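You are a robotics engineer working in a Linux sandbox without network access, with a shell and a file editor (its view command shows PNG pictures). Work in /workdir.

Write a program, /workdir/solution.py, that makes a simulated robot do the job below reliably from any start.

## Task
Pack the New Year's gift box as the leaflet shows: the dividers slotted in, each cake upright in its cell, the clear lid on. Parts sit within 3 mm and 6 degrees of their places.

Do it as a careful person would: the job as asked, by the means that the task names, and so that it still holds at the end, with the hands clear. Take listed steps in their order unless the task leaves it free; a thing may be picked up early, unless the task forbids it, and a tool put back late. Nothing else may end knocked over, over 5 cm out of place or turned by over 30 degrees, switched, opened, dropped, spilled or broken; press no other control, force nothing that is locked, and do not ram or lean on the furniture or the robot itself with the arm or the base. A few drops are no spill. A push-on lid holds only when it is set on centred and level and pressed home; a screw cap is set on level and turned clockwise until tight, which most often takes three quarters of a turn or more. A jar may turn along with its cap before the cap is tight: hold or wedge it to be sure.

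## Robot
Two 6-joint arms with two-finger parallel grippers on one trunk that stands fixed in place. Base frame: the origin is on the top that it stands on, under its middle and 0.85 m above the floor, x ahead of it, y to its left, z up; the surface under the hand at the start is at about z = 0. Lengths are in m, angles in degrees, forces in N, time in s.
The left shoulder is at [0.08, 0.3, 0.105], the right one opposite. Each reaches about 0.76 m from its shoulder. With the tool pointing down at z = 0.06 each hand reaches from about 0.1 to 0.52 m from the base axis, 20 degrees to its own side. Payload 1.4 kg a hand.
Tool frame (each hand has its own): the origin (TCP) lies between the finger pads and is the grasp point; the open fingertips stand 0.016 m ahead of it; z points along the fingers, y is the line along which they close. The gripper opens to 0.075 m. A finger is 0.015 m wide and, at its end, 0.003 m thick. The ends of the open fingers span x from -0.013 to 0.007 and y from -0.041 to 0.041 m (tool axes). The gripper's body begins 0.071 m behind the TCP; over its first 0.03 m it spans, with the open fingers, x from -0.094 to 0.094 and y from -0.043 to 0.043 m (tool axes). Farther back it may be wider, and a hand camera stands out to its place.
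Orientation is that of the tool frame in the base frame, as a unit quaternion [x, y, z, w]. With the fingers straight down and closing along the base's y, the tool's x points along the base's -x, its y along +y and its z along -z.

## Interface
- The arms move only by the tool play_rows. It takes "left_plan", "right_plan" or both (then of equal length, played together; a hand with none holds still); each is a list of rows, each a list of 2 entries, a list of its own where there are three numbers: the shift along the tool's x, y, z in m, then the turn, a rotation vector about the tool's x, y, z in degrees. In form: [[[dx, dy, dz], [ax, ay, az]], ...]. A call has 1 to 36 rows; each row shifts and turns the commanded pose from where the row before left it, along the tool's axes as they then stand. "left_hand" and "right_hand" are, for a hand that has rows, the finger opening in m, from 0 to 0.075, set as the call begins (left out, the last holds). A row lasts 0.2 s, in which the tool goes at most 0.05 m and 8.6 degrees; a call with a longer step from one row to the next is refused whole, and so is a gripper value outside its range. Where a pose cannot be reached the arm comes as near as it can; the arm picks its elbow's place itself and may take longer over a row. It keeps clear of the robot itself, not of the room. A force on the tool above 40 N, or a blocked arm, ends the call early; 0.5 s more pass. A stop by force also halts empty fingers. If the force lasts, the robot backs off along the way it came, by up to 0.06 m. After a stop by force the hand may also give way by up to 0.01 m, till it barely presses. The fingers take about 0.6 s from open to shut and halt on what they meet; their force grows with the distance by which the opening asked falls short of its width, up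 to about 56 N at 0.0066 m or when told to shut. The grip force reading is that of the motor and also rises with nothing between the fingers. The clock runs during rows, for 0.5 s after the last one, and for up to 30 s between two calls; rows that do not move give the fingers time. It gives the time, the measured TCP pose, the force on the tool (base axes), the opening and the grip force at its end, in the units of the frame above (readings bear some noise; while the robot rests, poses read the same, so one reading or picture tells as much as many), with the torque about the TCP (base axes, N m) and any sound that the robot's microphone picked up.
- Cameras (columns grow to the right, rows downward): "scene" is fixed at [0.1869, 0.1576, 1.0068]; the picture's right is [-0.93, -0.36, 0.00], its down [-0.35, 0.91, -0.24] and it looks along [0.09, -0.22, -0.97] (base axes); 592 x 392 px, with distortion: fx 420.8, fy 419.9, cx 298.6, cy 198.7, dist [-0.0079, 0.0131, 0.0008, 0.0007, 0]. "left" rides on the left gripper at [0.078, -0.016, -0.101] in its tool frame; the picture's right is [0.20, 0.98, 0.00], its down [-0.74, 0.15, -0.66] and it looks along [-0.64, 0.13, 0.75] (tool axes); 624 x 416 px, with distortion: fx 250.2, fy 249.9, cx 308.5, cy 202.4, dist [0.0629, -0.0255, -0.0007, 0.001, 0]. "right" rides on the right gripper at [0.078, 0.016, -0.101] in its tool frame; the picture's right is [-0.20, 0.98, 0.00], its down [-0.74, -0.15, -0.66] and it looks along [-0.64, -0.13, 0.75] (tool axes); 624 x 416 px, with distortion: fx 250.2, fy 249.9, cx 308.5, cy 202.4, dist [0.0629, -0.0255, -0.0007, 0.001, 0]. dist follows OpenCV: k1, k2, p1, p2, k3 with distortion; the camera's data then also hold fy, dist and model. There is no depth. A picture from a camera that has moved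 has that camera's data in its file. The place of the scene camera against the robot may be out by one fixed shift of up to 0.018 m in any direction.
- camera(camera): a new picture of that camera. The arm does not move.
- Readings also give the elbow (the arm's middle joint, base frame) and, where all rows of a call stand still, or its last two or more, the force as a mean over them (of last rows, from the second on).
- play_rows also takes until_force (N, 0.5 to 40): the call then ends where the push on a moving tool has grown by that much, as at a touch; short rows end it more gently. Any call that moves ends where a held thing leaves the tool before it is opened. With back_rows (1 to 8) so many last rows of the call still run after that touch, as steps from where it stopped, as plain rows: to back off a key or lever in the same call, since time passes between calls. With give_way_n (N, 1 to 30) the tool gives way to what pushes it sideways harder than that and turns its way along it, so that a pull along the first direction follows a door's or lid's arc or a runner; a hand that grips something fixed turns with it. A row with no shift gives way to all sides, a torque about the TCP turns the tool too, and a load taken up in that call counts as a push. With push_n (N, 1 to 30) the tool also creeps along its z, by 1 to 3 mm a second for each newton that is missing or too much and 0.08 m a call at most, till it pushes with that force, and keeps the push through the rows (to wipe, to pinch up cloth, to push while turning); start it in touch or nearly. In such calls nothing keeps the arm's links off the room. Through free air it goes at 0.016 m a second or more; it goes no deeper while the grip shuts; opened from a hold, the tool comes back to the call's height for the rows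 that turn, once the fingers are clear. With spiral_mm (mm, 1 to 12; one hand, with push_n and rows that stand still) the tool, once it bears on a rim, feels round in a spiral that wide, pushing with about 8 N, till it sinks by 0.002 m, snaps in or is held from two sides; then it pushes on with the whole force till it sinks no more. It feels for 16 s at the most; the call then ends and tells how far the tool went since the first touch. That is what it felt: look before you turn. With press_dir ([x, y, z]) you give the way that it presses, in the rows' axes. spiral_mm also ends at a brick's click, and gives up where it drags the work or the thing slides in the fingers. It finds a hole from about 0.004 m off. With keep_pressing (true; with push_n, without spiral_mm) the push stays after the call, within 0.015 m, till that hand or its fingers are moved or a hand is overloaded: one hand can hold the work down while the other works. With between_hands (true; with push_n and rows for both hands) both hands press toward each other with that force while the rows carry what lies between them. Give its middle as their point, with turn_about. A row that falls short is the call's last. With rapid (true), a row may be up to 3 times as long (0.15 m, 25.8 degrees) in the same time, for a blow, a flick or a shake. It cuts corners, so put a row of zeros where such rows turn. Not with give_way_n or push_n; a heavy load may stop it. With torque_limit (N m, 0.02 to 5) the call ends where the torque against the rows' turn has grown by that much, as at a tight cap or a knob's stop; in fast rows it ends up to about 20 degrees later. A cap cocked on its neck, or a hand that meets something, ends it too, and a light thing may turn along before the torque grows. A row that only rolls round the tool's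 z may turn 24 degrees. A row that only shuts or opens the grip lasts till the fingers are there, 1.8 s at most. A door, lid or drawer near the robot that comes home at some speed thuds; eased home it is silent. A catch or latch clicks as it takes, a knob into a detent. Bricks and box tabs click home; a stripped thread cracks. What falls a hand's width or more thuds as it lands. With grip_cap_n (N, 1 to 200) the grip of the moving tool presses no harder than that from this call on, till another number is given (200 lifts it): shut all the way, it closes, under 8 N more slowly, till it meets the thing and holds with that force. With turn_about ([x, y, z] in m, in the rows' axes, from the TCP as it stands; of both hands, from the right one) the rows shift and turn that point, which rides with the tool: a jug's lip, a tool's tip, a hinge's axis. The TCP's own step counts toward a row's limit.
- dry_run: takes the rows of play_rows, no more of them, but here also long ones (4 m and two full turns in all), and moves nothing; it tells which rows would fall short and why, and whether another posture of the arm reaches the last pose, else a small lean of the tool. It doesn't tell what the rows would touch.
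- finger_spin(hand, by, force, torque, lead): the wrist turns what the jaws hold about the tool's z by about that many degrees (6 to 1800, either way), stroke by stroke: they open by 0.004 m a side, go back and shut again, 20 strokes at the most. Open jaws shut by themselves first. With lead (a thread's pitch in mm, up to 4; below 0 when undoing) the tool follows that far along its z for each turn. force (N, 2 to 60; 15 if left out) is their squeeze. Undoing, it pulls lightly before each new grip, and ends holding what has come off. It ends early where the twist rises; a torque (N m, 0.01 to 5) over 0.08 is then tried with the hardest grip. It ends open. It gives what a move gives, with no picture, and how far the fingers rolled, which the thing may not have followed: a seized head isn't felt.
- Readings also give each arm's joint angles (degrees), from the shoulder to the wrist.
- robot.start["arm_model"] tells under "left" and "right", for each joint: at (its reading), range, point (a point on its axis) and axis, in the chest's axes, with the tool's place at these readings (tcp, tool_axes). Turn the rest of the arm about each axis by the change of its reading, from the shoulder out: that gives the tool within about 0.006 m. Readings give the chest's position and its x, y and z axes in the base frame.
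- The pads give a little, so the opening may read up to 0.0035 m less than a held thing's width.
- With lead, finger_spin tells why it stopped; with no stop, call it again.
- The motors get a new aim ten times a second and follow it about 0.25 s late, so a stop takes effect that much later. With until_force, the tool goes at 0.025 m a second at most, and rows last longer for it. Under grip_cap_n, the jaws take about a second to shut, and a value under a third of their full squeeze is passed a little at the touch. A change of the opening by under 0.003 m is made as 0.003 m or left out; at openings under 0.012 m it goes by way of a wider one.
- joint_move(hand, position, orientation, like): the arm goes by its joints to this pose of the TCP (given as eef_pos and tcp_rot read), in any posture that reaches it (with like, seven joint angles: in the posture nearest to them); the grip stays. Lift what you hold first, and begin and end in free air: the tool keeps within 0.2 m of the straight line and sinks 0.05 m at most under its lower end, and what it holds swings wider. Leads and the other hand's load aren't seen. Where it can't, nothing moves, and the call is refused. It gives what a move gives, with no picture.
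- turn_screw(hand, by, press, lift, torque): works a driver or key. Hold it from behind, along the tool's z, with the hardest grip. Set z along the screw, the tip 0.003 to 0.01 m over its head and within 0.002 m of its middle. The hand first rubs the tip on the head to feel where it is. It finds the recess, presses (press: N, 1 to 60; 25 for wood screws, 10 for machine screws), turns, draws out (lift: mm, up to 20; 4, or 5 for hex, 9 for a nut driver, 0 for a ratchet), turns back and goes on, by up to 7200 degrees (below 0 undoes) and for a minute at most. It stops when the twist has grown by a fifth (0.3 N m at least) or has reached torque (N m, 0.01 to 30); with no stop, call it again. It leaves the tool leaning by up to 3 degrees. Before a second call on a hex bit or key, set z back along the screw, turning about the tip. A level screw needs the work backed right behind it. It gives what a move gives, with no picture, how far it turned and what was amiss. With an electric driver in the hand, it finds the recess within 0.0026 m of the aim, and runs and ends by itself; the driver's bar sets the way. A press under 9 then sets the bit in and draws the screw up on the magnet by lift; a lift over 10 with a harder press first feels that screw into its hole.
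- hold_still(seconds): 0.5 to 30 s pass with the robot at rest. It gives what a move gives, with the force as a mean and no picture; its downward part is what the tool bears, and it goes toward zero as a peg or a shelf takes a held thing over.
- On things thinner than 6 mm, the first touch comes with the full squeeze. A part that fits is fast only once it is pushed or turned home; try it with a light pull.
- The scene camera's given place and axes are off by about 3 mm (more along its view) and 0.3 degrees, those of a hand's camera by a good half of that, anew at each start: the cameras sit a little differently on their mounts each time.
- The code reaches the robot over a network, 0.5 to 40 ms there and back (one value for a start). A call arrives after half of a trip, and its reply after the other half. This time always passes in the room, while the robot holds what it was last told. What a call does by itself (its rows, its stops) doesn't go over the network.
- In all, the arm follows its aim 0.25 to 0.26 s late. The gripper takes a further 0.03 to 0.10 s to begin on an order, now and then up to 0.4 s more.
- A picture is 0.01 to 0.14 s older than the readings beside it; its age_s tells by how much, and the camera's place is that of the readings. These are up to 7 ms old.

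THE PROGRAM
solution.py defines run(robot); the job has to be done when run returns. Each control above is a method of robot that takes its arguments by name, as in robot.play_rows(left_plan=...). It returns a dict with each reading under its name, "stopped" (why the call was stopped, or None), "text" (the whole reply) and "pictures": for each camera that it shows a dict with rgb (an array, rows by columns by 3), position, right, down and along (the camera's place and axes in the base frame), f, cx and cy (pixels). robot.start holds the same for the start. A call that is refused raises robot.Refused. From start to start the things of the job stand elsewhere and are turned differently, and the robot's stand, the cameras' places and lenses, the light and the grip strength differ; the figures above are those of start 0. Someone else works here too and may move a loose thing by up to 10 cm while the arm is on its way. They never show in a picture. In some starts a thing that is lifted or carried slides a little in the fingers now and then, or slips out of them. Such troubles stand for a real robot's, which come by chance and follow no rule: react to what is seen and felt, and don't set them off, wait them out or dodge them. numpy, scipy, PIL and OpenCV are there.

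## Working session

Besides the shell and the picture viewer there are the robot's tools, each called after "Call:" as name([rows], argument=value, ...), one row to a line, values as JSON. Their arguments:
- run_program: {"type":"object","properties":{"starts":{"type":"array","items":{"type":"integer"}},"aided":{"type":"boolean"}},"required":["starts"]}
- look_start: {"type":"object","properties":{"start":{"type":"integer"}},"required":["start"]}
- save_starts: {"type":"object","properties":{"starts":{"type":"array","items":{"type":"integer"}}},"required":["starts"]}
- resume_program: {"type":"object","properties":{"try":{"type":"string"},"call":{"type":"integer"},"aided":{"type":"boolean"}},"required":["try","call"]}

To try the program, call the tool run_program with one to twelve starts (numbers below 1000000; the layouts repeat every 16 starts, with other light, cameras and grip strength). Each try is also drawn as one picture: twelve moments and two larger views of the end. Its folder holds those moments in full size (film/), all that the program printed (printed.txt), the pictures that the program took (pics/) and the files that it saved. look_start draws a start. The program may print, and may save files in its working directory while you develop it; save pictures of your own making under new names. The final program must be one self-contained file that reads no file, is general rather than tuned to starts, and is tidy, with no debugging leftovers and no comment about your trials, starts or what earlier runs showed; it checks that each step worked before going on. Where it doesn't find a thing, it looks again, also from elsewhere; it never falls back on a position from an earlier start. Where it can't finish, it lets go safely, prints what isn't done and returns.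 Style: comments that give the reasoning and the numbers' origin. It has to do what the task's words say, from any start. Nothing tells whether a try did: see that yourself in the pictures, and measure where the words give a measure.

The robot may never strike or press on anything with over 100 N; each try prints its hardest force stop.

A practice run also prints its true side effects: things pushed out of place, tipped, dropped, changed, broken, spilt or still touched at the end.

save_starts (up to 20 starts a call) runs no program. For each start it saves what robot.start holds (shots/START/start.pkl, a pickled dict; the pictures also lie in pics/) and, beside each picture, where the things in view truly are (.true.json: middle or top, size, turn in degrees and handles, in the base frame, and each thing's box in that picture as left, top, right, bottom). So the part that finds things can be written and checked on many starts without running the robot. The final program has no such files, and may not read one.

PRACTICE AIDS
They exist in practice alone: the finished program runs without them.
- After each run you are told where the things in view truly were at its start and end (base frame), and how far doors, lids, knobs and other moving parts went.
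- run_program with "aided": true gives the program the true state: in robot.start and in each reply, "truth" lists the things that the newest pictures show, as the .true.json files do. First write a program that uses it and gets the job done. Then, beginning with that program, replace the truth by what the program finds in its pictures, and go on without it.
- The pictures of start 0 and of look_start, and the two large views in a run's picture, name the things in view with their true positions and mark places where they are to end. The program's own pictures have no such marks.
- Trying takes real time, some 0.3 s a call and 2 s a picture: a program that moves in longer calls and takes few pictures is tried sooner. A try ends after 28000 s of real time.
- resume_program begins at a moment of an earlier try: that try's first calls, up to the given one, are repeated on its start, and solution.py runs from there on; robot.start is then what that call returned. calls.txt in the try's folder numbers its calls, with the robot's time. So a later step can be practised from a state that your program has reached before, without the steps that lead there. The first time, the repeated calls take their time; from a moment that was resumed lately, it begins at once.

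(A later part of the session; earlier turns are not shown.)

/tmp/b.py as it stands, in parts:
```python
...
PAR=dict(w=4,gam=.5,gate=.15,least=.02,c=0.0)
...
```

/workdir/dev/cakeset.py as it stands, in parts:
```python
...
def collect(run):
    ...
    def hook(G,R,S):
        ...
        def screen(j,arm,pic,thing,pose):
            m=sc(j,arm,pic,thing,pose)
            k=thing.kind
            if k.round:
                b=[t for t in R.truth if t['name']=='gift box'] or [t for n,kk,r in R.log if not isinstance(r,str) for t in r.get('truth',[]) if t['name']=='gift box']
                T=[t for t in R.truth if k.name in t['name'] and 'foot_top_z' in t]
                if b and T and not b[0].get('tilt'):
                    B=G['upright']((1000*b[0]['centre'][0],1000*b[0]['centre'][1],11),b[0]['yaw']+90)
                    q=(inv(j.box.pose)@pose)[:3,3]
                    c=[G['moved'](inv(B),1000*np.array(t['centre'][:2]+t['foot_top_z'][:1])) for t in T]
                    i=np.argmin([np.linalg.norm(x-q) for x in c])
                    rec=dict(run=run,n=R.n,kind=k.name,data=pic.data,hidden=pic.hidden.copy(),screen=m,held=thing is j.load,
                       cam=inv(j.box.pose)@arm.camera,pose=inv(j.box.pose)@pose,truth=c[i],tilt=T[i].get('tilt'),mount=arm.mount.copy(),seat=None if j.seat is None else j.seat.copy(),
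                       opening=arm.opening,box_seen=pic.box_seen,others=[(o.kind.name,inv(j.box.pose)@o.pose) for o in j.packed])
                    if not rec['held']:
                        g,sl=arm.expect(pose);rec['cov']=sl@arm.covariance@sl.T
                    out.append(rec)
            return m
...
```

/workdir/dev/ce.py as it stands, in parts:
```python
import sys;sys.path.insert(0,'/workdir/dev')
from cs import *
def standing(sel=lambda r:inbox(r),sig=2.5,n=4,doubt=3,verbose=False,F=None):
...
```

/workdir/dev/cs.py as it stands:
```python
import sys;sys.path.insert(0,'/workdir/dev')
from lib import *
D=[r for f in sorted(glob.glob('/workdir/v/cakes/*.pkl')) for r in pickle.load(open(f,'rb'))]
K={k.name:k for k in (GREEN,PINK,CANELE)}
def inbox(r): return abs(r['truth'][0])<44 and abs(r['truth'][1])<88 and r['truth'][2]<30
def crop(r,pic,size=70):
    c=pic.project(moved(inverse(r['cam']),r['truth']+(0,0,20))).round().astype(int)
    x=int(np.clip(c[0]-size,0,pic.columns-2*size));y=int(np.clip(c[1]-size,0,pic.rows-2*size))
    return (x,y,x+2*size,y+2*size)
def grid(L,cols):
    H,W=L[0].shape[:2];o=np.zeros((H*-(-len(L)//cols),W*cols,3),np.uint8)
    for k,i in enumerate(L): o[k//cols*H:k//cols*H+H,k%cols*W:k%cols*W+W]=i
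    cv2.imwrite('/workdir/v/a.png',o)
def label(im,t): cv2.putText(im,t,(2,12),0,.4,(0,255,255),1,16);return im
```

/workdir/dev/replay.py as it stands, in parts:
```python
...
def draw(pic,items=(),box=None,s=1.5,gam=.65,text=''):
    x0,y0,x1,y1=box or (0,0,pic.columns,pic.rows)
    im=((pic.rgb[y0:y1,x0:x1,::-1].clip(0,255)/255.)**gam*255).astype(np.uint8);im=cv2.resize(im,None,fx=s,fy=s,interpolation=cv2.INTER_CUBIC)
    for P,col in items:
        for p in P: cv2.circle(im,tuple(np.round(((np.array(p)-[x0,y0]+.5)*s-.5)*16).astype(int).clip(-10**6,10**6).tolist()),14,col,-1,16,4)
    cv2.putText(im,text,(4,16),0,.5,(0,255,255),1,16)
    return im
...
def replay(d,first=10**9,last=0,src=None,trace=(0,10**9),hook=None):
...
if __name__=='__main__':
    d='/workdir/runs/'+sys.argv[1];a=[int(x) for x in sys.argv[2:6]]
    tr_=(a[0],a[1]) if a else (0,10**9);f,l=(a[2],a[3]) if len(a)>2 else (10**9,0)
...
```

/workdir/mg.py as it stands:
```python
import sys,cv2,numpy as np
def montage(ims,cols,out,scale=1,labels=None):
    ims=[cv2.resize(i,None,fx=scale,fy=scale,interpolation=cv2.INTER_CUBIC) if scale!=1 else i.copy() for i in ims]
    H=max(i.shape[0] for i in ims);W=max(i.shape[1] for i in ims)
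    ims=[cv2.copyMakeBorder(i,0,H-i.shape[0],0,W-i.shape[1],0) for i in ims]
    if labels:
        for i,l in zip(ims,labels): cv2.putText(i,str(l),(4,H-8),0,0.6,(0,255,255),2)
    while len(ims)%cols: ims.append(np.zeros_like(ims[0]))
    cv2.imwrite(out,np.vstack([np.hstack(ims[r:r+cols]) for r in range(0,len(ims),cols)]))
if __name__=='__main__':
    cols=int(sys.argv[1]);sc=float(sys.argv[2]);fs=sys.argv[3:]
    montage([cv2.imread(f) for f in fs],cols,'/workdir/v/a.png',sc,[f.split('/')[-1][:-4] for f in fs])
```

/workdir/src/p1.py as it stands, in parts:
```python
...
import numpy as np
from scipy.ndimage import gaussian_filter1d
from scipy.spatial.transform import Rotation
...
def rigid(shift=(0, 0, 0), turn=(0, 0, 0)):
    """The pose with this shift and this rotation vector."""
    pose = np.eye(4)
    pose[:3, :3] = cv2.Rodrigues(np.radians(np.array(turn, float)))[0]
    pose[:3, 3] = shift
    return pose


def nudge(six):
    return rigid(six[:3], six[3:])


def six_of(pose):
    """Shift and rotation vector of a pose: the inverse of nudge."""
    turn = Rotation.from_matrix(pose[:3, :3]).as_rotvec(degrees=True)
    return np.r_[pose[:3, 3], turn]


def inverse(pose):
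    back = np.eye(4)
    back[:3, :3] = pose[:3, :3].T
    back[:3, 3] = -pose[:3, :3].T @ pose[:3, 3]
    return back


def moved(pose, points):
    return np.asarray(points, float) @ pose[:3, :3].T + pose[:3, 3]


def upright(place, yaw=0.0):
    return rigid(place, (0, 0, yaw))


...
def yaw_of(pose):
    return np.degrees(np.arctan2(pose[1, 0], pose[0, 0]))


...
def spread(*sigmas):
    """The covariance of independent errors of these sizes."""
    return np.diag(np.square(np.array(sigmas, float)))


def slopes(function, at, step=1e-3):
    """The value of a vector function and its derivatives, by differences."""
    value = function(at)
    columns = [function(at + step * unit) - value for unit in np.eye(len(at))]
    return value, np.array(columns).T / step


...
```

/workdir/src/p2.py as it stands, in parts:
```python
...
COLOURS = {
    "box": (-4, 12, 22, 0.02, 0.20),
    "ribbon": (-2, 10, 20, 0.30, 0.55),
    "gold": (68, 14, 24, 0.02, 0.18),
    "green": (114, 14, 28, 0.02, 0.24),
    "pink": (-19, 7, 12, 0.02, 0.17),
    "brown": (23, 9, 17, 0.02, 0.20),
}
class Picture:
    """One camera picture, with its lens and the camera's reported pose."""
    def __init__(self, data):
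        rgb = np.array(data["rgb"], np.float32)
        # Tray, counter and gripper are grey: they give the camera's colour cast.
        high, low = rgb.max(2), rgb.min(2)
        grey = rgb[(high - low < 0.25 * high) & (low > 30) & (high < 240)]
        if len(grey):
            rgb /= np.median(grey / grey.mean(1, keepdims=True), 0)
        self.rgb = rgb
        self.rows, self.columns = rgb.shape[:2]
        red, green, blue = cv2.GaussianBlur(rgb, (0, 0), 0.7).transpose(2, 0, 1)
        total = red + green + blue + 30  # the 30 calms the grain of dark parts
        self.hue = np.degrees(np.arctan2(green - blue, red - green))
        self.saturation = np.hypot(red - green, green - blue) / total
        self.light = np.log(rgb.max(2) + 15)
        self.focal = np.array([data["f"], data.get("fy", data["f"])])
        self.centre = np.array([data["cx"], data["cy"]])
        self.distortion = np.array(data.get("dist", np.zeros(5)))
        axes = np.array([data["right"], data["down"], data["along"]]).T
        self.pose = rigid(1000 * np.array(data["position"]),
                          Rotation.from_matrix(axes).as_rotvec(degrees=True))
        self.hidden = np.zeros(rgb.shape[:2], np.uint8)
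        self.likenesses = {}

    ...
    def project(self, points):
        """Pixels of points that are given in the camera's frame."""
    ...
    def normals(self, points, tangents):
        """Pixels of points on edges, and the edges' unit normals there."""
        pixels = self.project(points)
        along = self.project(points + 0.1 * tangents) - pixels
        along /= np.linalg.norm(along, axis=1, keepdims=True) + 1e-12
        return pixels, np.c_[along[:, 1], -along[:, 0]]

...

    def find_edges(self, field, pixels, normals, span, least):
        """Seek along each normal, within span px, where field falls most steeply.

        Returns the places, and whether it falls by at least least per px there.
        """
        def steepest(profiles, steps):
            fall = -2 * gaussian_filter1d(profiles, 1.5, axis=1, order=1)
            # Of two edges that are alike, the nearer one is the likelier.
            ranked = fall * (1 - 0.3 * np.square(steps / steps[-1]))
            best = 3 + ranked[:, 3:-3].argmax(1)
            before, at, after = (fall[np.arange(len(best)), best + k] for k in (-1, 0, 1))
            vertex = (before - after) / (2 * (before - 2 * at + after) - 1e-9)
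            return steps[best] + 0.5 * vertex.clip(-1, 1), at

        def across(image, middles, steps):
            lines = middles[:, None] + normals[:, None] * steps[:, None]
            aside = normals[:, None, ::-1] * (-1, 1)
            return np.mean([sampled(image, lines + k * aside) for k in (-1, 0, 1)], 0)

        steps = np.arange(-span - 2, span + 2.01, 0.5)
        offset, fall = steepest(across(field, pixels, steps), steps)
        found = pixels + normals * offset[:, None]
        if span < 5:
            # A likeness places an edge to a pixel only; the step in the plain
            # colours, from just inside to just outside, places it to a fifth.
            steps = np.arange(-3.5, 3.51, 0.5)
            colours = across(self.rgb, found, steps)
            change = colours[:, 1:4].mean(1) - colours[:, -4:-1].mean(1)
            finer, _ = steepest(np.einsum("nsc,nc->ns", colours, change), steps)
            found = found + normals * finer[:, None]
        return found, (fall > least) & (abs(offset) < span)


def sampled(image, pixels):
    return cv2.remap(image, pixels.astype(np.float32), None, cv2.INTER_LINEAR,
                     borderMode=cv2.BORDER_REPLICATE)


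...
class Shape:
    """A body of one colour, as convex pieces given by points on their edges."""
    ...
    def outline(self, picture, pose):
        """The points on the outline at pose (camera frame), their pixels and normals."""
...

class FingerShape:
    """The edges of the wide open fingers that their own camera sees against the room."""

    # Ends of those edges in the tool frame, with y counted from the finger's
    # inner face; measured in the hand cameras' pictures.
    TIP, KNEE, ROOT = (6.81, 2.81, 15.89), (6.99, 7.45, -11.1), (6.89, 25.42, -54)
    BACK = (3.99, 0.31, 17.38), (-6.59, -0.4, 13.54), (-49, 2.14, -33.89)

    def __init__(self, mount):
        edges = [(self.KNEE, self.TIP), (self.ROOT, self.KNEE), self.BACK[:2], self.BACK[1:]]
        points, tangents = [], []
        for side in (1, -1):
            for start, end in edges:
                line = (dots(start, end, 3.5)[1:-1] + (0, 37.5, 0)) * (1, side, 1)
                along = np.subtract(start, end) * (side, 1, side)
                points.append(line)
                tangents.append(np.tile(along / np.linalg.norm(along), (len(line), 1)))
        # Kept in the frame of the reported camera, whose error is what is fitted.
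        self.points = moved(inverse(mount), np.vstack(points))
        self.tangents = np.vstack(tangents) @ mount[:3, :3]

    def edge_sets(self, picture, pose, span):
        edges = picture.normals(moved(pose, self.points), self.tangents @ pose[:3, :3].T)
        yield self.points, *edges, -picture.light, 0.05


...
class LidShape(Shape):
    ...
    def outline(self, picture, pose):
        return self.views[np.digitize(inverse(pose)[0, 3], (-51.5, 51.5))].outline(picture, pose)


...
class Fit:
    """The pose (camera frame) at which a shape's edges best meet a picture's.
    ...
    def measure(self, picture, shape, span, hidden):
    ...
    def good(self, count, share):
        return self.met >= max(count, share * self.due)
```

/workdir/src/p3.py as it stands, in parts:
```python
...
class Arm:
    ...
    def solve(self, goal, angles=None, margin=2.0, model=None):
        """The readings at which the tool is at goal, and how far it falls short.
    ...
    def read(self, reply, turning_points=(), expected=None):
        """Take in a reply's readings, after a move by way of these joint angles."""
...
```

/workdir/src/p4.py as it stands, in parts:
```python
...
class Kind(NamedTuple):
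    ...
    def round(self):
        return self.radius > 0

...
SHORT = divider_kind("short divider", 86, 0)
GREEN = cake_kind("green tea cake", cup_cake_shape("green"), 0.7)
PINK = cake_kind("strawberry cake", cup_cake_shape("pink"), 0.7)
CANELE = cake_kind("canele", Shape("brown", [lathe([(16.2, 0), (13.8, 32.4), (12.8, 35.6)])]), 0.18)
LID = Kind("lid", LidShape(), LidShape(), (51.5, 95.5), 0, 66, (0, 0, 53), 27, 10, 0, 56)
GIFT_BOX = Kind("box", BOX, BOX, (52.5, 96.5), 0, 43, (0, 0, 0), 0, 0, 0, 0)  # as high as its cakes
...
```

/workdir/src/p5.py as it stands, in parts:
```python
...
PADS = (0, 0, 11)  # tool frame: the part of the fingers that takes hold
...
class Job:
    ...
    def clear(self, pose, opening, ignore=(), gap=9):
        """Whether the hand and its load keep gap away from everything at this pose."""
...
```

```bash
cd /workdir && cat > /tmp/c.py <<'E'
import sys;sys.path.insert(0,'/tmp')
from b import *
import b
Picture.find_edges=new
PAR.update(w=3,gate=.08)
for col in [(23,9,17,.02,.2),(20,8,15,.02,.2),(20,8,15,.02,.12),(21,9,16,.01,.08),(20,6,12,.02,.12),(20,10,20,.02,.12)]:
    COLOURS['brown']=col;print(col);standing(lambda r:inbox(r) and r['kind']=='canele',n=6)
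COLOURS['brown']=(20,8,15,.02,.12)
for ch in [dict(off=10),dict(off=50),dict(least=.01),dict(gate=0),dict(gam=.3),dict(gam=1),dict(w=2),dict(w=4),dict(c=.1,gate=-.05)]:
    P0=dict(PAR);PAR.update(ch);print(ch)
    for r in D: r['pic']=None
    standing(lambda r:inbox(r) and r['kind']=='canele',n=6);PAR.clear();PAR.update(P0)
E
python3 /tmp/c.py
```

```text
(23, 9, 17, 0.02, 0.2)
canele           n=138 good 0.86  err med 0.53 p90 0.89 max 4.03 | all p90 1.24 share 0.62 spread 0.15
(20, 8, 15, 0.02, 0.2)
canele           n=138 good 0.97  err med 0.50 p90 0.90 max 3.62 | all p90 1.27 share 0.65 spread 0.12
(20, 8, 15, 0.02, 0.12)
canele           n=138 good 0.99  err med 0.48 p90 1.47 max 3.64 | all p90 1.65 share 0.65 spread 0.10
(21, 9, 16, 0.01, 0.08)
canele           n=138 good 0.98  err med 0.48 p90 1.47 max 3.66 | all p90 1.57 share 0.64 spread 0.13
(20, 6, 12, 0.02, 0.12)
canele           n=138 good 0.92  err med 0.52 p90 1.04 max 3.97 | all p90 1.56 share 0.61 spread 0.19
(20, 10, 20, 0.02, 0.12)
canele           n=138 good 1.00  err med 0.48 p90 1.31 max 1.95 | all p90 1.31 share 0.68 spread 0.09
{'off': 10}
canele           n=138 good 0.99  err med 0.47 p90 1.40 max 3.52 | all p90 1.51 share 0.64 spread 0.12
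{'off': 50}
canele           n=138 good 0.98  err med 0.45 p90 1.17 max 1.91 | all p90 1.28 share 0.65 spread 0.13
{'least': 0.01}
canele           n=138 good 0.99  err med 0.48 p90 1.34 max 3.70 | all p90 1.65 share 0.65 spread 0.11
{'gate': 0}
canele           n=138 good 0.99  err med 0.43 p90 1.41 max 3.81 | all p90 1.57 share 0.68 spread 0.15
{'gam': 0.3}
canele           n=138 good 0.99  err med 0.48 p90 1.68 max 3.61 | all p90 1.78 share 0.65 spread 0.12
{'gam': 1}
canele           n=138 good 0.96  err med 0.45 p90 1.48 max 3.58 | all p90 1.59 share 0.63 spread 0.13
{'w': 2}
canele           n=138 good 0.98  err med 0.49 p90 1.49 max 3.88 | all p90 1.76 share 0.64 spread 0.12
{'w': 4}
canele           n=138 good 0.99  err med 0.44 p90 1.47 max 3.62 | all p90 1.56 share 0.66 spread 0.14
{'c': 0.1, 'gate': -0.05}
canele           n=138 good 0.99  err med 0.40 p90 1.28 max 3.48 | all p90 1.34 share 0.71 spread 0.13
```

```bash
cd /workdir && python3 - <<'E'
import re
s=open('src/p2.py').read()
a=s.index('    def find_edges(');b=s.index('def sampled(')
s=s[:a]+'''    def find_edges(self, field, pixels, normals, span, least):
        """Seek along each normal, within span px, an edge at which field falls.

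        Returns the places, and whether it falls by more than least there.
        """
        steps = np.arange(-span - 4, span + 4.01, 0.5)
        lines = pixels[:, None] + normals[:, None] * steps[:, None]
        aside = normals[:, None, ::-1] * (-1, 1)
        levels, colours = (np.mean([sampled(image, lines + k * aside) for k in (-1, 0, 1)], 0)
                           for image in (field, self.logs))
        # Glare and shade blur a likeness by some px.  So its fall, from 3 px
        # before to 3 px behind, only picks among the steps in the plain colours.
        fall = correlate1d(levels, -np.sign(np.arange(-6, 7)) / 6, axis=1)
        step = np.linalg.norm(gaussian_filter1d(colours, 1.5, axis=1, order=1), axis=2)
        peaks = (step >= np.roll(step, 1, 1)) & (step >= np.roll(step, -1, 1)) & (step > 0.006)
        # Of two edges that are alike, the nearer one is the likelier.
        nearness = (abs(steps) <= span + 0.5) * (1 - 0.3 * np.square(steps / (span + 2)))
        rank = peaks * (fall > least) * fall * np.sqrt(step) * nearness
        best = 1 + rank[:, 1:-1].argmax(1)
        before, at, after = (step[np.arange(len(best)), best + k] for k in (-1, 0, 1))
        vertex = (before - after) / (2 * (before - 2 * at + after) - 1e-9)
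        offset = steps[best] + 0.5 * vertex.clip(-1, 1)
        return pixels + normals * offset[:, None], rank.max(1) > 0


'''+s[b:]
s=s.replace("        self.rgb = rgb\n","        self.rgb = rgb\n        self.logs = np.log(rgb + 50)\n")
s=s.replace('"brown": (23, 9, 17, 0.02, 0.20)','"brown": (20, 10, 20, 0.02, 0.12)')
open('src/p2.py','w').write(s)
s=open('src/p1.py').read()
s=s.replace("import gaussian_filter1d","import correlate1d, gaussian_filter1d")
open('src/p1.py','w').write(s)
E
python3 dev/ce.py
cat > dev/regress.py <<'E'
"""regress.py RUN... : re-run all fits of logged runs with the present source"""
import sys;sys.path.insert(0,'/workdir/dev')
from replay import *
import io,contextlib
N={};exec(compile(''.join(open(f'/workdir/src/p{i}.py').read() for i in range(1,6)),'new','exec'),N)
out={}
def collect(run):
    def hook(G,R,S):
        P0=G['Picture'].__init__
        def pinit(s,data): P0(s,data);s.data=data
        G['Picture'].__init__=pinit
        F0=G['Fit'].__init__
        names={id(G[k].shape):(k,'shape') for k in 'LONG SHORT GREEN PINK CANELE LID GIFT_BOX'.split()}
        names.update({id(G[k].gripped):(k,'gripped') for k in 'GREEN PINK CANELE'.split()})
        def init(s,pic,shape,guess,cov,hidden=0):
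            F0(s,pic,shape,guess,cov,hidden)
            if not hasattr(pic,'new'): pic.new=N['Picture'](pic.data)
            pic.new.hidden=pic.hidden
            if id(shape) in names: k,a=names[id(shape)];sh=getattr(N[k],a)
            else: k,a='finger','';sh=N['FingerShape'].__new__(N['FingerShape']);sh.__dict__.update(shape.__dict__)
            f=N['Fit'](pic.new,sh,guess,cov,hidden)
            d=(f.pose-s.pose)[:3,3]
            if s.due>15: out.setdefault((k,a,pic.columns>600),[]).append((s.met/max(s.due,1),f.met/max(f.due,1),np.linalg.norm(d),*(f.change-s.change),R.n))
        G['Fit'].__init__=init
    with contextlib.redirect_stdout(io.StringIO()):
        try: replay('/workdir/runs/'+run,trace=(0,0),hook=hook)
        except Exception as e: print(e,file=sys.stderr)
for r in sys.argv[1:]: collect(r)
np.set_printoptions(precision=2)
for k,v in sorted(out.items()):
    v=np.array(v);print(k,len(v),'share old/new p10',np.percentile(v[:,:2],10,axis=0),'med',np.median(v[:,:2],0),'diff p50/90/100',np.percentile(v[:,2],[50,90,100]),'bias',np.median(v[:,3:9],0))
E
(python3 dev/regress.py 014_start0 > /tmp/r0 & python3 dev/regress.py 014_start19 > /tmp/r1; wait); cat /tmp/r0 /tmp/r1
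```

```text
green tea cake   n=16 good 1.00  err med 0.72 p90 0.91 max 2.01 | all p90 0.91 share 0.83 spread 0.21
canele           n=92 good 1.00  err med 0.46 p90 1.37 max 2.10 | all p90 1.37 share 0.68 spread 0.08
strawberry cake  n=72 good 1.00  err med 1.18 p90 1.38 max 1.59 | all p90 1.38 share 0.93 spread 0.04
green tea cake   n=70 good 0.96  err med 2.78 p90 4.29 max 6.05 | all p90 5.04 share 0.91 spread 0.00
canele           n=35 good 1.00  err med 3.15 p90 5.17 max 5.83 | all p90 5.17 share 0.92 spread 0.00
strawberry cake  n=19 good 1.00  err med 2.79 p90 5.42 max 6.10 | all p90 5.42 share 0.96 spread 0.00
('CANELE', 'gripped', True) 50 share old/new p10 [0.53 0.67] med [0.8  0.84] diff p50/90/100 [0.31 1.31 4.6 ] bias [ 0.   -0.01 -0.1  -0.02 -0.06  0.  ]
('CANELE', 'shape', False) 33 share old/new p10 [0.84 0.93] med [0.92 1.  ] diff p50/90/100 [0.29 0.75 0.87] bias [ 0.26  0.15 -0.   -0.   -0.   -0.07]
('CANELE', 'shape', True) 19 share old/new p10 [0.59 0.69] med [0.74 0.92] diff p50/90/100 [1.06 1.36 1.49] bias [ 0.78  0.03 -0.67 -0.01  0.03 -0.01]
('GIFT_BOX', 'shape', False) 1 share old/new p10 [0.96 0.93] med [0.96 0.93] diff p50/90/100 [0.15 0.15 0.15] bias [-0.12 -0.09 -0.    0.   -0.   -0.04]
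('GIFT_BOX', 'shape', True) 83 share old/new p10 [0.56 0.57] med [0.93 0.93] diff p50/90/100 [0.17 0.43 1.72] bias [ 0.04 -0.03 -0.11 -0.01  0.01  0.  ]
('GREEN', 'gripped', True) 10 share old/new p10 [0.62 0.66] med [0.96 0.98] diff p50/90/100 [0.17 0.48 1.1 ] bias [ 0.02  0.02 -0.13  0.03 -0.08 -0.02]
('GREEN', 'shape', False) 15 share old/new p10 [0.91 0.93] med [0.92 0.96] diff p50/90/100 [0.52 0.62 0.7 ] bias [ 0.25 -0.38  0.   -0.   -0.    0.13]
('GREEN', 'shape', True) 4 share old/new p10 [0.81 0.88] med [0.99 0.99] diff p50/90/100 [0.29 0.42 0.46] bias [ 0.2  -0.05 -0.2  -0.01  0.03  0.01]
('LID', 'shape', False) 10 share old/new p10 [0.87 0.9 ] med [0.87 0.9 ] diff p50/90/100 [0.25 0.28 0.35] bias [-0.22 -0.11 -0.    0.   -0.    0.05]
('LONG', 'shape', False) 1 share old/new p10 [0.98 0.99] med [0.98 0.99] diff p50/90/100 [0.14 0.14 0.14] bias [-0.14  0.01 -0.    0.   -0.   -0.04]
('LONG', 'shape', True) 16 share old/new p10 [0.65 0.72] med [0.86 0.94] diff p50/90/100 [0.17 0.4  0.49] bias [-0.06  0.04 -0.03  0.05  0.09  0.01]
('PINK', 'gripped', True) 10 share old/new p10 [0.48 0.55] med [0.63 0.7 ] diff p50/90/100 [ 0.44  1.89 10.14] bias [ 0.05 -0.04 -0.2  -0.02 -0.07 -0.02]
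('PINK', 'shape', False) 17 share old/new p10 [0.79 0.8 ] med [0.8  0.81] diff p50/90/100 [0.33 0.39 0.41] bias [-0.33 -0.03  0.   -0.   -0.    0.11]
('PINK', 'shape', True) 5 share old/new p10 [0.61 0.58] med [0.98 0.96] diff p50/90/100 [0.3  0.44 0.5 ] bias [-0.13  0.02  0.24  0.01 -0.04 -0.  ]
('SHORT', 'shape', False) 9 share old/new p10 [0.77 0.86] med [0.81 0.92] diff p50/90/100 [0.48 1.39 1.54] bias [ 0.    0.23  0.    0.   -0.   -0.18]
('SHORT', 'shape', True) 45 share old/new p10 [0.52 0.53] med [0.77 0.95] diff p50/90/100 [0.14 0.51 1.09] bias [-0.08  0.02  0.11  0.05  0.03  0.01]
('finger', '', True) 2 share old/new p10 [0.94 0.94] med [0.94 0.95] diff p50/90/100 [0.33 0.36 0.37] bias [-0.01  0.15 -0.29 -0.02  0.01  0.01]
('CANELE', 'gripped', True) 42 share old/new p10 [0.42 0.7 ] med [0.76 0.85] diff p50/90/100 [0.37 1.85 6.46] bias [ 0.14 -0.05 -0.14  0.02 -0.17 -0.  ]
('CANELE', 'shape', False) 39 share old/new p10 [0.66 0.91] med [0.98 0.94] diff p50/90/100 [0.26 1.31 1.42] bias [ 0.1   0.08 -0.   -0.   -0.   -0.03]
('CANELE', 'shape', True) 33 share old/new p10 [0.43 0.6 ] med [0.58 0.75] diff p50/90/100 [0.48 1.02 1.29] bias [ 0.22  0.12 -0.21 -0.02 -0.   -0.01]
('GIFT_BOX', 'shape', False) 1 share old/new p10 [0.77 0.85] med [0.77 0.85] diff p50/90/100 [0.53 0.53 0.53] bias [-0.19  0.5  -0.   -0.    0.    0.1 ]
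('GIFT_BOX', 'shape', True) 101 share old/new p10 [0.84 0.84] med [0.93 0.94] diff p50/90/100 [0.09 0.35 0.89] bias [ 0.03 -0.02 -0.07 -0.    0.01 -0.  ]
('GREEN', 'gripped', True) 12 share old/new p10 [0.93 0.96] med [0.97 0.97] diff p50/90/100 [0.1  0.3  0.54] bias [ 0.01  0.01 -0.08  0.   -0.04  0.01]
('GREEN', 'shape', False) 21 share old/new p10 [0.87 0.91] med [0.88 0.93] diff p50/90/100 [0.27 0.32 0.33] bias [ 0.23 -0.14  0.    0.   -0.    0.04]
('GREEN', 'shape', True) 7 share old/new p10 [0.91 0.96] med [1. 1.] diff p50/90/100 [0.3  0.39 0.45] bias [ 0.23 -0.04 -0.19 -0.02  0.03 -0.  ]
('LID', 'shape', False) 16 share old/new p10 [0.9  0.92] med [0.9  0.93] diff p50/90/100 [0.1  0.19 0.21] bias [-0.1   0.02 -0.   -0.    0.   -0.  ]
('LONG', 'shape', False) 1 share old/new p10 [0.95 0.97] med [0.95 0.97] diff p50/90/100 [0.2 0.2 0.2] bias [-0.11 -0.17  0.    0.    0.    0.  ]
('LONG', 'shape', True) 19 share old/new p10 [0.63 0.75] med [0.91 0.96] diff p50/90/100 [0.09 0.39 0.73] bias [-0.05  0.03  0.01  0.05  0.04  0.01]
('PINK', 'gripped', True) 20 share old/new p10 [0.51 0.75] med [0.75 0.9 ] diff p50/90/100 [0.23 0.72 1.66] bias [-0.06 -0.02 -0.04  0.03 -0.1  -0.  ]
('PINK', 'shape', False) 23 share old/new p10 [0.83 0.74] med [0.88 0.79] diff p50/90/100 [0.18 0.36 0.41] bias [-0.12 -0.04  0.   -0.    0.    0.07]
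('PINK', 'shape', True) 4 share old/new p10 [0.92 0.91] med [0.98 0.97] diff p50/90/100 [0.14 0.18 0.19] bias [-0.09 -0.    0.07  0.01 -0.01  0.01]
('SHORT', 'shape', False) 9 share old/new p10 [0.87 0.93] med [0.92 0.97] diff p50/90/100 [0.31 0.36 0.44] bias [ 0.01 -0.22 -0.   -0.   -0.    0.01]
('SHORT', 'shape', True) 44 share old/new p10 [0.52 0.53] med [0.82 0.93] diff p50/90/100 [0.12 0.38 0.49] bias [-0.04  0.01  0.07  0.03  0.01  0.01]
('finger', '', True) 2 share old/new p10 [0.92 0.92] med [0.96 0.95] diff p50/90/100 [0.28 0.31 0.32] bias [ 0.    0.13 -0.25 -0.01 -0.    0.  ]can't multiply sequence by non-int of type 'numpy.bool'
```

```bash
cd /workdir && python3 - <<'E'
s=open('src/p2.py').read()
s=s.replace("        self.logs = np.log(rgb + 50)\n","").replace("(field, self.logs)","(field, self.rgb)").replace("(step > 0.006)","(step > 0.5)")
s=s.replace("fall * np.sqrt(step) * nearness","fall * step ** 0.4 * nearness")
open('src/p2.py','w').write(s)
E
cat >> dev/ce.py <<'E'
def held(sel=lambda r:True,verbose=False,play=5,slide=(0,0,0,0,0,0)):
    out={}
    for r in D:
        if not r['held'] or not sel(r) or (r['tilt'] or 0)>2: continue
        p=r.setdefault('pic',None) or Picture(r['data']);r['pic']=p;p.hidden=r['hidden'];p.likenesses={}
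        k=K[r['kind']];tool=r['cam']@inverse(r['mount'])
        true=inverse(tool)@upright(r['truth'],yaw_of(r['pose']))
        seat=rigid(PADS)@nudge(np.array(slide,float))@inverse(rigid(PADS))@true
        pads=inverse(seat)@rigid(PADS);_,slope=slopes(lambda six: six_of(pads @ nudge(six) @ inverse(pads)), np.zeros(6))
        f=Fit(p,k.gripped,inverse(r['mount'])@seat,slope@spread(play,1,play,1,1.3*play,1)@slope.T,r['screen'])
        P=r['cam']@f.pose;e=moved(P,(0,0,18))-r['truth']-(0,0,18);t=np.degrees(np.arccos(P[2,2]))
        out.setdefault((r['kind'],bool(inbox(r))),[]).append(np.r_[e,t,f.met/max(f.due,1)])
        if verbose: print(r['run'],r['n'],r['kind'][:6],'z',r['truth'][2].round(),e.round(1),'%.1f'%t,f.met,f.due)
    for k,E in sorted(out.items()):
        E=np.array(E);pc=lambda v,q=(50,90,100):np.percentile(v,q).round(1)
        print(k,len(E),'xy',pc(np.linalg.norm(E[:,:2],axis=1)),'z',pc(E[:,2],(5,50,95)),'tilt',pc(E[:,3]),'share',np.percentile(E[:,4],(0,10,50)).round(2))
E
sed -i "/^if __name__/,/n=1)/d" dev/ce.py
cat > /tmp/c.py <<'E'
import sys;sys.path.insert(0,'/workdir/dev')
from ce import *
standing();held()
for col in [(-16,7,14,.02,.17),(-15,5,14,.02,.17),(-16,4,17,.02,.17)]:
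    COLOURS['pink']=col;print(col);standing(lambda r:inbox(r) and r['kind'][0]=='s');held(lambda r:r['kind'][0]=='s')
E
python3 /tmp/c.py
```

```text
green tea cake   n=16 good 1.00  err med 0.73 p90 0.97 max 2.04 | all p90 0.97 share 0.85 spread 0.23
canele           n=92 good 1.00  err med 0.45 p90 1.47 max 2.16 | all p90 1.47 share 0.68 spread 0.07
strawberry cake  n=72 good 1.00  err med 1.11 p90 1.30 max 1.41 | all p90 1.30 share 0.94 spread 0.04
('canele', False) 34 xy [1.6 2.5 4.7] z [0.1 1.5 3. ] tilt [1.9 3.5 4.5] share [0.64 0.66 0.84]
('canele', True) 17 xy [1.3 3.2 4. ] z [-0.2  1.3  3.4] tilt [1.7 3.9 4.9] share [0.61 0.65 0.76]
('green tea cake', False) 16 xy [2.1 3.1 4. ] z [-2.9 -0.9  3.6] tilt [0.9 1.5 4.6] share [0.48 0.61 0.88]
('green tea cake', True) 8 xy [2.2 4.3 5.1] z [-3.8 -1.1  0.7] tilt [1.1 6.7 7.1] share [0.52 0.54 0.65]
('strawberry cake', False) 21 xy [1.9 5.2 9.1] z [-2.8 -0.2  1.3] tilt [0.8 2.9 6. ] share [0.58 0.66 0.85]
('strawberry cake', True) 19 xy [2.5 3.9 4.4] z [-4.9 -1.   1. ] tilt [ 3.7  7.  13.8] share [0.66 0.67 0.77]
(-16, 7, 14, 0.02, 0.17)
strawberry cake  n=72 good 1.00  err med 1.10 p90 1.33 max 1.47 | all p90 1.33 share 0.94 spread 0.04
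('strawberry cake', False) 21 xy [2.1 3.1 9.1] z [-2.8  0.1  1.5] tilt [0.8 3.  7.2] share [0.66 0.73 0.89]
('strawberry cake', True) 19 xy [1.6 2.5 3. ] z [-1.4 -0.   1.6] tilt [3.8 5.8 5.9] share [0.77 0.82 0.92]
(-15, 5, 14, 0.02, 0.17)
strawberry cake  n=72 good 1.00  err med 1.10 p90 1.33 max 1.47 | all p90 1.33 share 0.94 spread 0.04
('strawberry cake', False) 21 xy [2.1 3.1 9.1] z [-2.8  0.1  1.5] tilt [0.8 3.  7.2] share [0.66 0.73 0.93]
('strawberry cake', True) 19 xy [1.6 2.5 3.1] z [-1.4 -0.1  1.6] tilt [3.8 5.8 5.9] share [0.81 0.83 0.92]
(-16, 4, 17, 0.02, 0.17)
strawberry cake  n=72 good 1.00  err med 1.10 p90 1.33 max 1.47 | all p90 1.33 share 0.95 spread 0.04
('strawberry cake', False) 21 xy [2.1 3.1 9.1] z [-2.8  0.1  1.4] tilt [0.8 3.  7.2] share [0.66 0.73 0.92]
('strawberry cake', True) 19 xy [1.6 2.5 3.1] z [-1.4 -0.   1.7] tilt [3.9 5.8 6. ] share [0.77 0.82 0.92]
```

```bash
cd /workdir && sed -i 's/"pink": (-19, 7, 12, 0.02, 0.17)/"pink": (-15, 5, 14, 0.02, 0.17)/' src/p2.py && cat > /tmp/c.py <<'E'
import sys;sys.path.insert(0,'/workdir/dev')
from ce import *
held(lambda r:r['box_seen'] and not inbox(r),True)
L=[]
sel=[r for r in D if r['kind']!='canele' and r['held'] and r['box_seen'] and (r['tilt'] or 0)<2]
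for r in sel[::max(1,len(sel)//15)][:15]:
    p=Picture(r['data']);P=inverse(r['cam'])@upright(r['truth'],yaw_of(r['pose']))
    k=K[r['kind']];f=Fit(p,k.gripped,P,spread(2,2,2,.1,.1,.1),r['screen']|r['hidden'])
    L.append(label(draw(p,[(k.gripped.outline(p,f.pose)[1][::2],(0,255,255))],crop(r,p,55),2.7),f"{r['run'][2:].replace('_start',' ')} {r['n']} {r['opening']:.0f} {f.met}/{f.due}"))
grid(L,5)
E
python3 /tmp/c.py
```

```text
011_start8 161 green  z 29.0 [ 1.1 -0.6 -0.8] 0.2 32 52
011_start8 164 green  z 56.0 [ 0.9 -1.7 -1.2] 1.6 25 52
011_start8 166 green  z 40.0 [ 0.5 -0.8 -0.9] 1.4 31 52
011_start8 189 canele z 29.0 [1.1 0.4 0.7] 2.6 51 55
011_start8 192 canele z 57.0 [0.1 1.5 1.5] 3.1 53 60
011_start8 194 canele z 38.0 [ 0.6 -0.1  0.7] 1.5 55 61
011_start8 229 canele z 57.0 [-0.6  1.9  1.6] 2.1 43 59
011_start8 231 canele z 43.0 [-0.5  1.9  1.8] 2.6 41 59
011_start8 233 canele z 43.0 [-0.4  1.8  1.9] 2.6 40 59
011_start8 235 canele z 42.0 [-0.4  2.1  2.4] 1.3 38 59
011_start8 237 canele z 44.0 [-0.9  1.6  2.4] 0.9 39 59
011_start8 239 canele z 43.0 [-0.5  1.8  2.2] 1.4 39 59
011_start8 241 canele z 42.0 [-0.6  1.5  2.3] 1.4 38 59
011_start8 245 canele z 43.0 [-0.8  1.8  2.3] 0.9 38 58
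011_start8 247 canele z 43.0 [-0.8  1.6  1.6] 2.0 38 58
011_start8 251 canele z 43.0 [-0.7  1.6  2.3] 0.8 39 59
011_start8 253 canele z 43.0 [-0.6  1.5  1.4] 1.7 39 59
011_start8 257 canele z 43.0 [-1.   1.4  1.9] 2.3 41 59
011_start8 259 canele z 43.0 [-0.6  1.6  1.4] 1.2 40 59
013_start19 62 green  z 29.0 [ 2.5 -1.9 -2.9] 1.4 49 52
013_start19 64 green  z 27.0 [ 2.3 -0.8 -1.5] 1.1 44 52
013_start19 66 green  z 0.0 [ 2.  -1.6 -2.4] 0.7 53 58
013_start19 121 strawb z 28.0 [2.  0.6 0.7] 1.0 65 67
013_start19 123 strawb z 28.0 [1.2 1.8 1.5] 1.6 63 65
013_start19 125 strawb z 0.0 [1.5 1.1 1.8] 1.3 47 62
013_start8 55 green  z 29.0 [ 2.5 -2.  -2.8] 0.7 40 52
013_start8 57 green  z 29.0 [ 2.3 -1.8 -2.4] 1.0 39 52
013_start8 59 green  z 2.0 [ 1.8 -1.3 -2.1] 0.3 37 52
014_start0 125 green  z 56.0 [ 1.3  0.  -0.3] 1.4 55 55
014_start0 127 green  z 39.0 [ 0.4  0.4 -0.3] 1.4 55 55
014_start0 154 canele z 57.0 [-0.7 -0.4  0.5] 1.4 53 60
014_start0 156 canele z 40.0 [ 0.2 -0.4  0.4] 0.8 54 60
014_start19 161 canele z 58.0 [-0.6 -0.5  1.4] 3.6 58 62
014_start19 163 canele z 40.0 [-0.4 -0.4  1.4] 2.7 51 66
014_start19 187 strawb z 57.0 [ 0.6  0.7 -0.6] 0.7 59 62
014_start19 189 strawb z 39.0 [0.9 0.3 0.1] 0.6 58 60
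014_start19 226 canele z 56.0 [-1.  -0.2  1.9] 2.9 59 68
014_start19 228 canele z 36.0 [-1.2 -0.1  2.3] 1.0 62 68
014_start19 273 canele z 59.0 [0.1 1.5 1.9] 2.2 56 59
014_start19 275 canele z 43.0 [0.2 0.8 0.7] 1.8 29 43
014_start19 277 canele z 34.0 [0.3 1.1 0.8] 4.5 36 44
014_start8 143 green  z 29.0 [ 1.9  0.2 -0.8] 0.8 45 54
014_start8 147 green  z 57.0 [ 1.1 -1.2 -0.6] 0.4 52 55
014_start8 149 green  z 40.0 [ 1.3 -0.5 -0.7] 0.7 53 56
014_start8 171 canele z 29.0 [0.7 1.  1.3] 3.1 49 53
014_start8 174 canele z 56.0 [0.1 1.5 1.3] 2.8 51 60
014_start8 176 canele z 36.0 [ 1.  -0.1  1.1] 1.1 54 60
014_start8 208 strawb z 57.0 [ 1.  -0.2  0.7] 6.0 58 69
014_start8 240 strawb z 51.0 [ 2.3  1.  -2.8] 0.8 47 53
014_start8 244 strawb z 58.0 [ 2.6  1.6 -1.7] 0.0 44 53
014_start8 246 strawb z 41.0 [ 2.7  1.  -3.3] 1.6 51 55
014_start8 248 strawb z 40.0 [ 2.8  1.1 -2. ] 0.3 47 53
014_start8 277 strawb z 49.0 [ 0.7  0.9 -0.2] 0.1 52 55
014_start8 281 strawb z 57.0 [0.3 0.4 0.5] 0.1 53 55
014_start8 283 strawb z 38.0 [0.7 0.3 0.3] 0.2 51 55
014_start8 285 strawb z 39.0 [0.7 0.2 0.4] 0.5 52 55
014_start8 287 strawb z 38.0 [ 0.9 -0.2  0.5] 0.4 53 55
('canele', False) 28 xy [1.5 2.  2.1] z [0.6 1.5 2.4] tilt [1.9 3.1 4.5] share [0.64 0.66 0.75]
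('green tea cake', False) 14 xy [1.9 3.1 3.2] z [-2.9 -1.1 -0.3] tilt [0.9 1.4 1.6] share [0.48 0.6  0.84]
('strawberry cake', False) 15 xy [1.1 3.  3.1] z [-3.   0.3  1.6] tilt [0.6 1.6 6. ] share [0.76 0.83 0.95]
```

View /workdir/v/a.png

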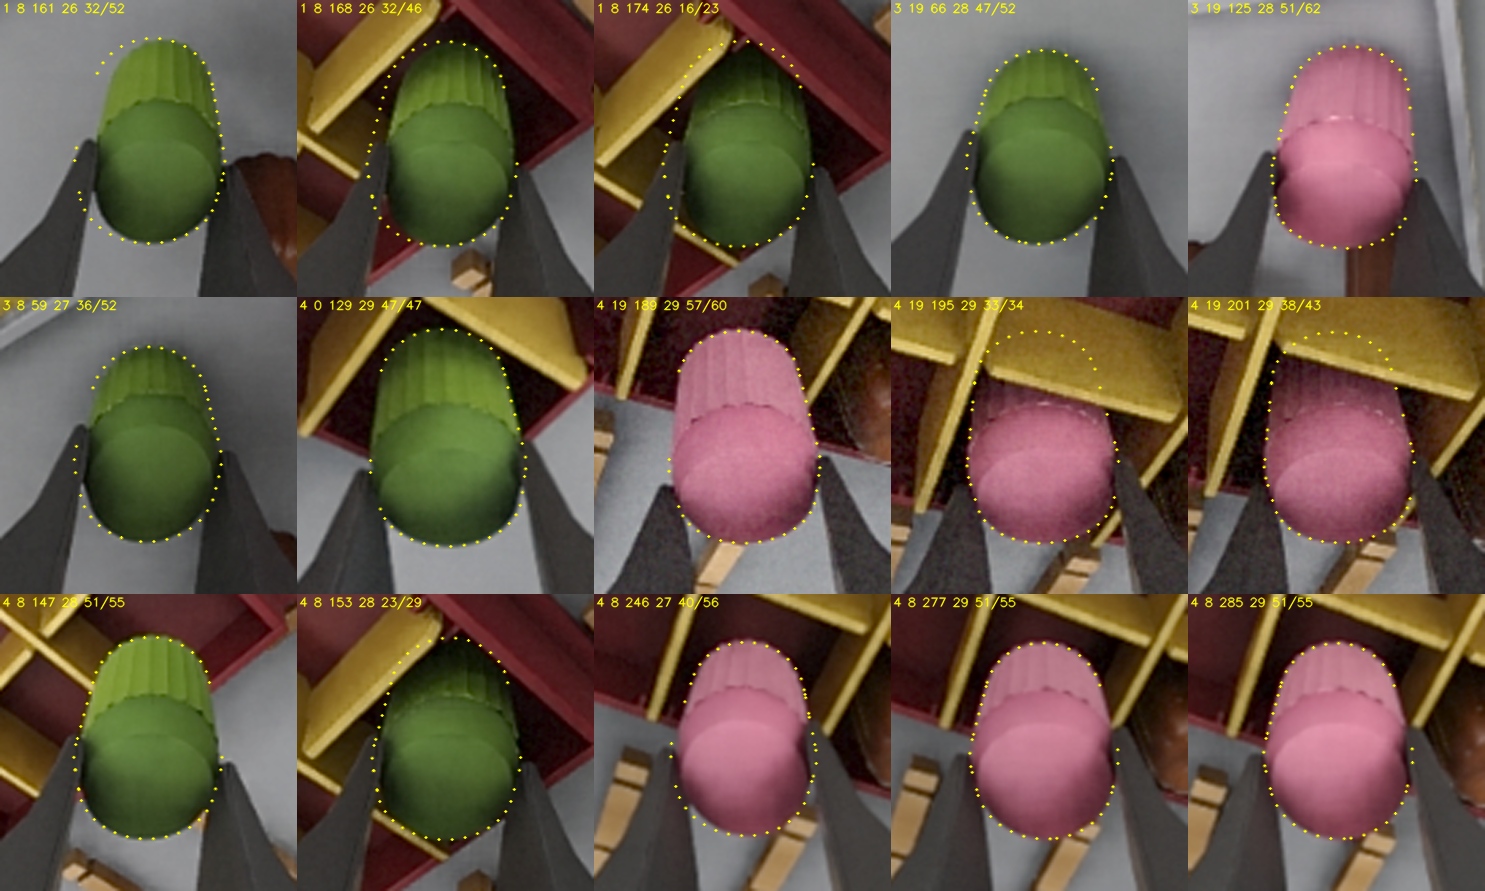

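```bash
cd /workdir && cat > /tmp/c.py <<'E'
import sys;sys.path.insert(0,'/workdir/dev')
from ce import *
from scipy.optimize import least_squares
def prof(kind,q):
    if kind=='canele': return [(q[0],0),(q[1],q[2]),(q[3],q[4])]
    return [(q[0],0),(q[1],q[2]),(q[3],q[4]),(q[5],q[6])]
def pts(kind,q,n=None):
    P=np.array(prof(kind,q),float);n=[8,2,2]
    rings=np.vstack([P]+[a+np.outer((np.arange(k)+.5)/k,b-a) for a,b,k in zip(P,P[1:],n)]);A=np.radians(np.arange(0,360,6))
    return np.array([(r*np.cos(a),r*np.sin(a),z) for r,z in rings for a in A])
for kind,q in (('canele',[16.2,13.8,32.4,12.8,35.6,1]),('cup',[14.7,16.6,25.5,14.7,33.8,8,36,30.6])):
    sel=[r for r in D if (r['kind']=='canele')==(kind=='canele') and (r['box_seen'] or not r['held']) and (r['tilt'] or 0)<=2]
    sel=[r for i,r in enumerate(sel) if not(r['run']=='014_start19' and 310<r['n'] and i%3)]
    q=np.array(q,float);q0=q.copy()
    sh=lambda r,q: min(1,r['opening']/q[-1]) if r['held'] and kind!='canele' else 1
    for it in range(3):
        obs=[]
        for r in sel:
            p=r.get('pic') or Picture(r['data']);r['pic']=p;p.hidden=r['hidden']
            X=pts(kind,q);S=Shape(K[r['kind']].shape.colour,[X*(1,sh(r,q),1)])
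            G0=inverse(r['cam'])@upright(r['truth'],yaw_of(r['pose']))
            s=.7 if r['box_seen'] and abs(r['truth'][0])<60 and abs(r['truth'][1])<110 else 6;t=1.2 if r['held'] else .3
            C=spread(s,s,s,t,t,.1)
            f=Fit(p,S,G0,C,r['screen'])
            if not f.good(25,.6): continue
            P,n,found,_=f.measure(p,S,2,p.hidden|r['screen'])
            idx=[np.argmin(np.linalg.norm(S.points-x,axis=1)) for x in P]
            obs.append((r,G0,np.sqrt(np.diag(C)),f.change,np.array(idx),n,found))
        H=np.diag(1/np.r_[np.full(len(q),1.5)]**2);g=H@(q-q0)
        Xs=[pts(kind,q+d) for d in np.vstack([np.zeros(len(q)),1e-3*np.eye(len(q))])];qs=np.vstack([q,q+1e-3*np.eye(len(q))])
        for r,G0,sd,ch,idx,n,found in obs:
            m=lambda X,qq,c:((r['pic'].project(moved(G0@nudge(c),X[idx]*(1,sh(r,qq),1)))-found)*n).sum(1)
            e,Jc=slopes(lambda c:m(Xs[0],q,c),ch);Jq=np.array([m(X,qq,ch)-e for X,qq in zip(Xs[1:],qs[1:])]).T/1e-3
            w=1/(4*(.25+e*e));A=(Jc.T*w)@Jc+np.diag(1/sd**2);B=(Jq.T*w)@Jc;gc=(Jc.T*w)@e+ch/sd**2
            H+=(Jq.T*w)@Jq-B@np.linalg.solve(A,B.T);g+=(Jq.T*w)@e-B@np.linalg.solve(A,gc)
        q=q-np.linalg.solve(H,g);print(kind,len(obs),q,'sd',np.sqrt(np.diag(np.linalg.inv(H))))
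E
python3 /tmp/c.py; grep -A12 '"canele"' shots/0/pics/000_scene.true.json | head -40 | tr -d '\n '
```

```text
canele 81 [16.28 14.   31.86 12.75 35.86  1.  ] sd [0.03 0.06 0.29 0.07 0.09 1.5 ]
canele 81 [16.32 14.13 31.46 12.72 35.98  1.  ] sd [0.03 0.05 0.29 0.07 0.09 1.5 ]
canele 82 [16.34 14.2  31.21 12.7  36.02  1.  ] sd [0.03 0.05 0.29 0.07 0.09 1.5 ]
cup 158 [14.74 16.74 25.32 14.78 33.84  8.   36.   31.29] sd [0.03 0.03 0.15 0.04 0.06 1.5  1.5  0.08]
cup 154 [14.75 16.81 25.15 14.81 33.85  8.   36.   31.48] sd [0.03 0.03 0.15 0.04 0.06 1.5  1.5  0.08]
cup 153 [14.75 16.83 25.01 14.82 33.85  8.   36.   31.55] sd [0.03 0.03 0.15 0.04 0.07 1.5  1.5  0.08]
{"time_s":0.0,"things":[{"name":"longdivider","centre":[0.434,-0.23,0.025],"size":[0.174,0.002,0.027],"yaw":-101.0,"tilt":0,"foot_top_z":[0.011,0.038],"box":[242,89,281,147]},{"name":"shortdivider","centre":[0.403,-0.224,0.025],"size":[0.086,0.002,0.027],"yaw":-101.0,"tilt":0,"foot_top_z":[0.011,0.038],"box":[262,109,282,140]},{"name":"shortdivider","centre":[0.371,-0.218,0.025],"size":[0.086,0.002,0.027],"yaw":-101.0,"tilt":0,"foot_top_z":[0.011,0.038],"box":[273,114,293,145]},{"name":"shortdivider","centre":[0.34,-0.211,0.025],"size":[0.086,0.002,0.027],"yaw":-101.0,"tilt":0,"foot_top_z":[0.011,0.038],"box":[284,121,304,152]},{"name":"greenteacake","centre":[0.278,0.082,0.03],"size":[0.033,0.033,0.038],"yaw":-11.0,"tilt":0,"foot_top_z":[0.011,0.049],"box":[266,248,281,263]},{"name":"canele","centre":[0.416,0.119,0.03],"size":[0.033,0.033,0.038],"yaw":-11.0,"tilt":0,"foot_top_z":[0.011,0.049],"box":[205,242,221,257]},{"name":"strawberrycake","centre":[0.476,-0.274,0.03],"size":[0.033,0.033,0.038],"yaw":-11.0,"tilt":0,"foot_top_z":[0.011,0.049],"box":[246,88,259,105]},{"name":"canele","centre":[0.353,0.132,0.03],"size":[0.033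,0.033,0.038],"yaw":-11.0,"tilt":0,"foot_top_z":[0.011,0.049],"box":[228,257,244,272]},{"name":"canele","centre":[0.404,0.057,0.03],"size":[0.033,0.033,0.038],"yaw":-11.0,"tilt":0,"foot_top_z":[0.011,0.049],"box":[221,219,236,235]},{"name":"strawberrycake","centre":[0.29,0.144,0.03],"size":[0.033,0.033,0.038],"yaw":-11.0,"tilt":0,"foot_top_z":[0.011,0.049],"box":[251,271,266,286]},{"name":"canele","centre":[0.341,0.07,0.03],"size":[0.033,0.033,0.038],"yaw":-11.0,"tilt":0,"foot_top_z":[0.011,0.049],"box":[244,234,258,249]},{"name":"greenteacake","centre":[0.492,-0.196,0.03],"size":[0.033,0.033,0.038],"yaw":-11.0,"tilt":0,"foot_top_z":[0.011,0.049],"box":[228,113,242,130]},{"name":"giftboxlid","centre":[0.503,0.001,0.044],"size":[0.191,0.103,0.066],"yaw":-101.0,"tilt":0,"foot_top_z":[0.011,0.077],"box":[155,145,240,236]},{"name":"shopscaletarebutton","centre":[0.456,0.25,0.064],"handles":[[0.455,0.25,0.066]],"moves":"slides","axis":[0.5,-0.1,-0.86],"now":-0.0,"shut_open":[0.0,0.002]},{"name":"ruskpouch","centre":[0.288,-0.405,0.011],"size":[0.1,0.18,0.022],"yaw":-103.0,"tilt":0,"foot_top_z":[0.0,0.022],"box":[299,52,376,114]},{"name":"giftbox","centre":[0.261,-0.18,0.025],"size":[0.193,0.105,0.027],"yaw":-101.0,"tilt":0,"foot_top_z":[0.011,0.038],"box":[281,118,357,203]}]}
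```

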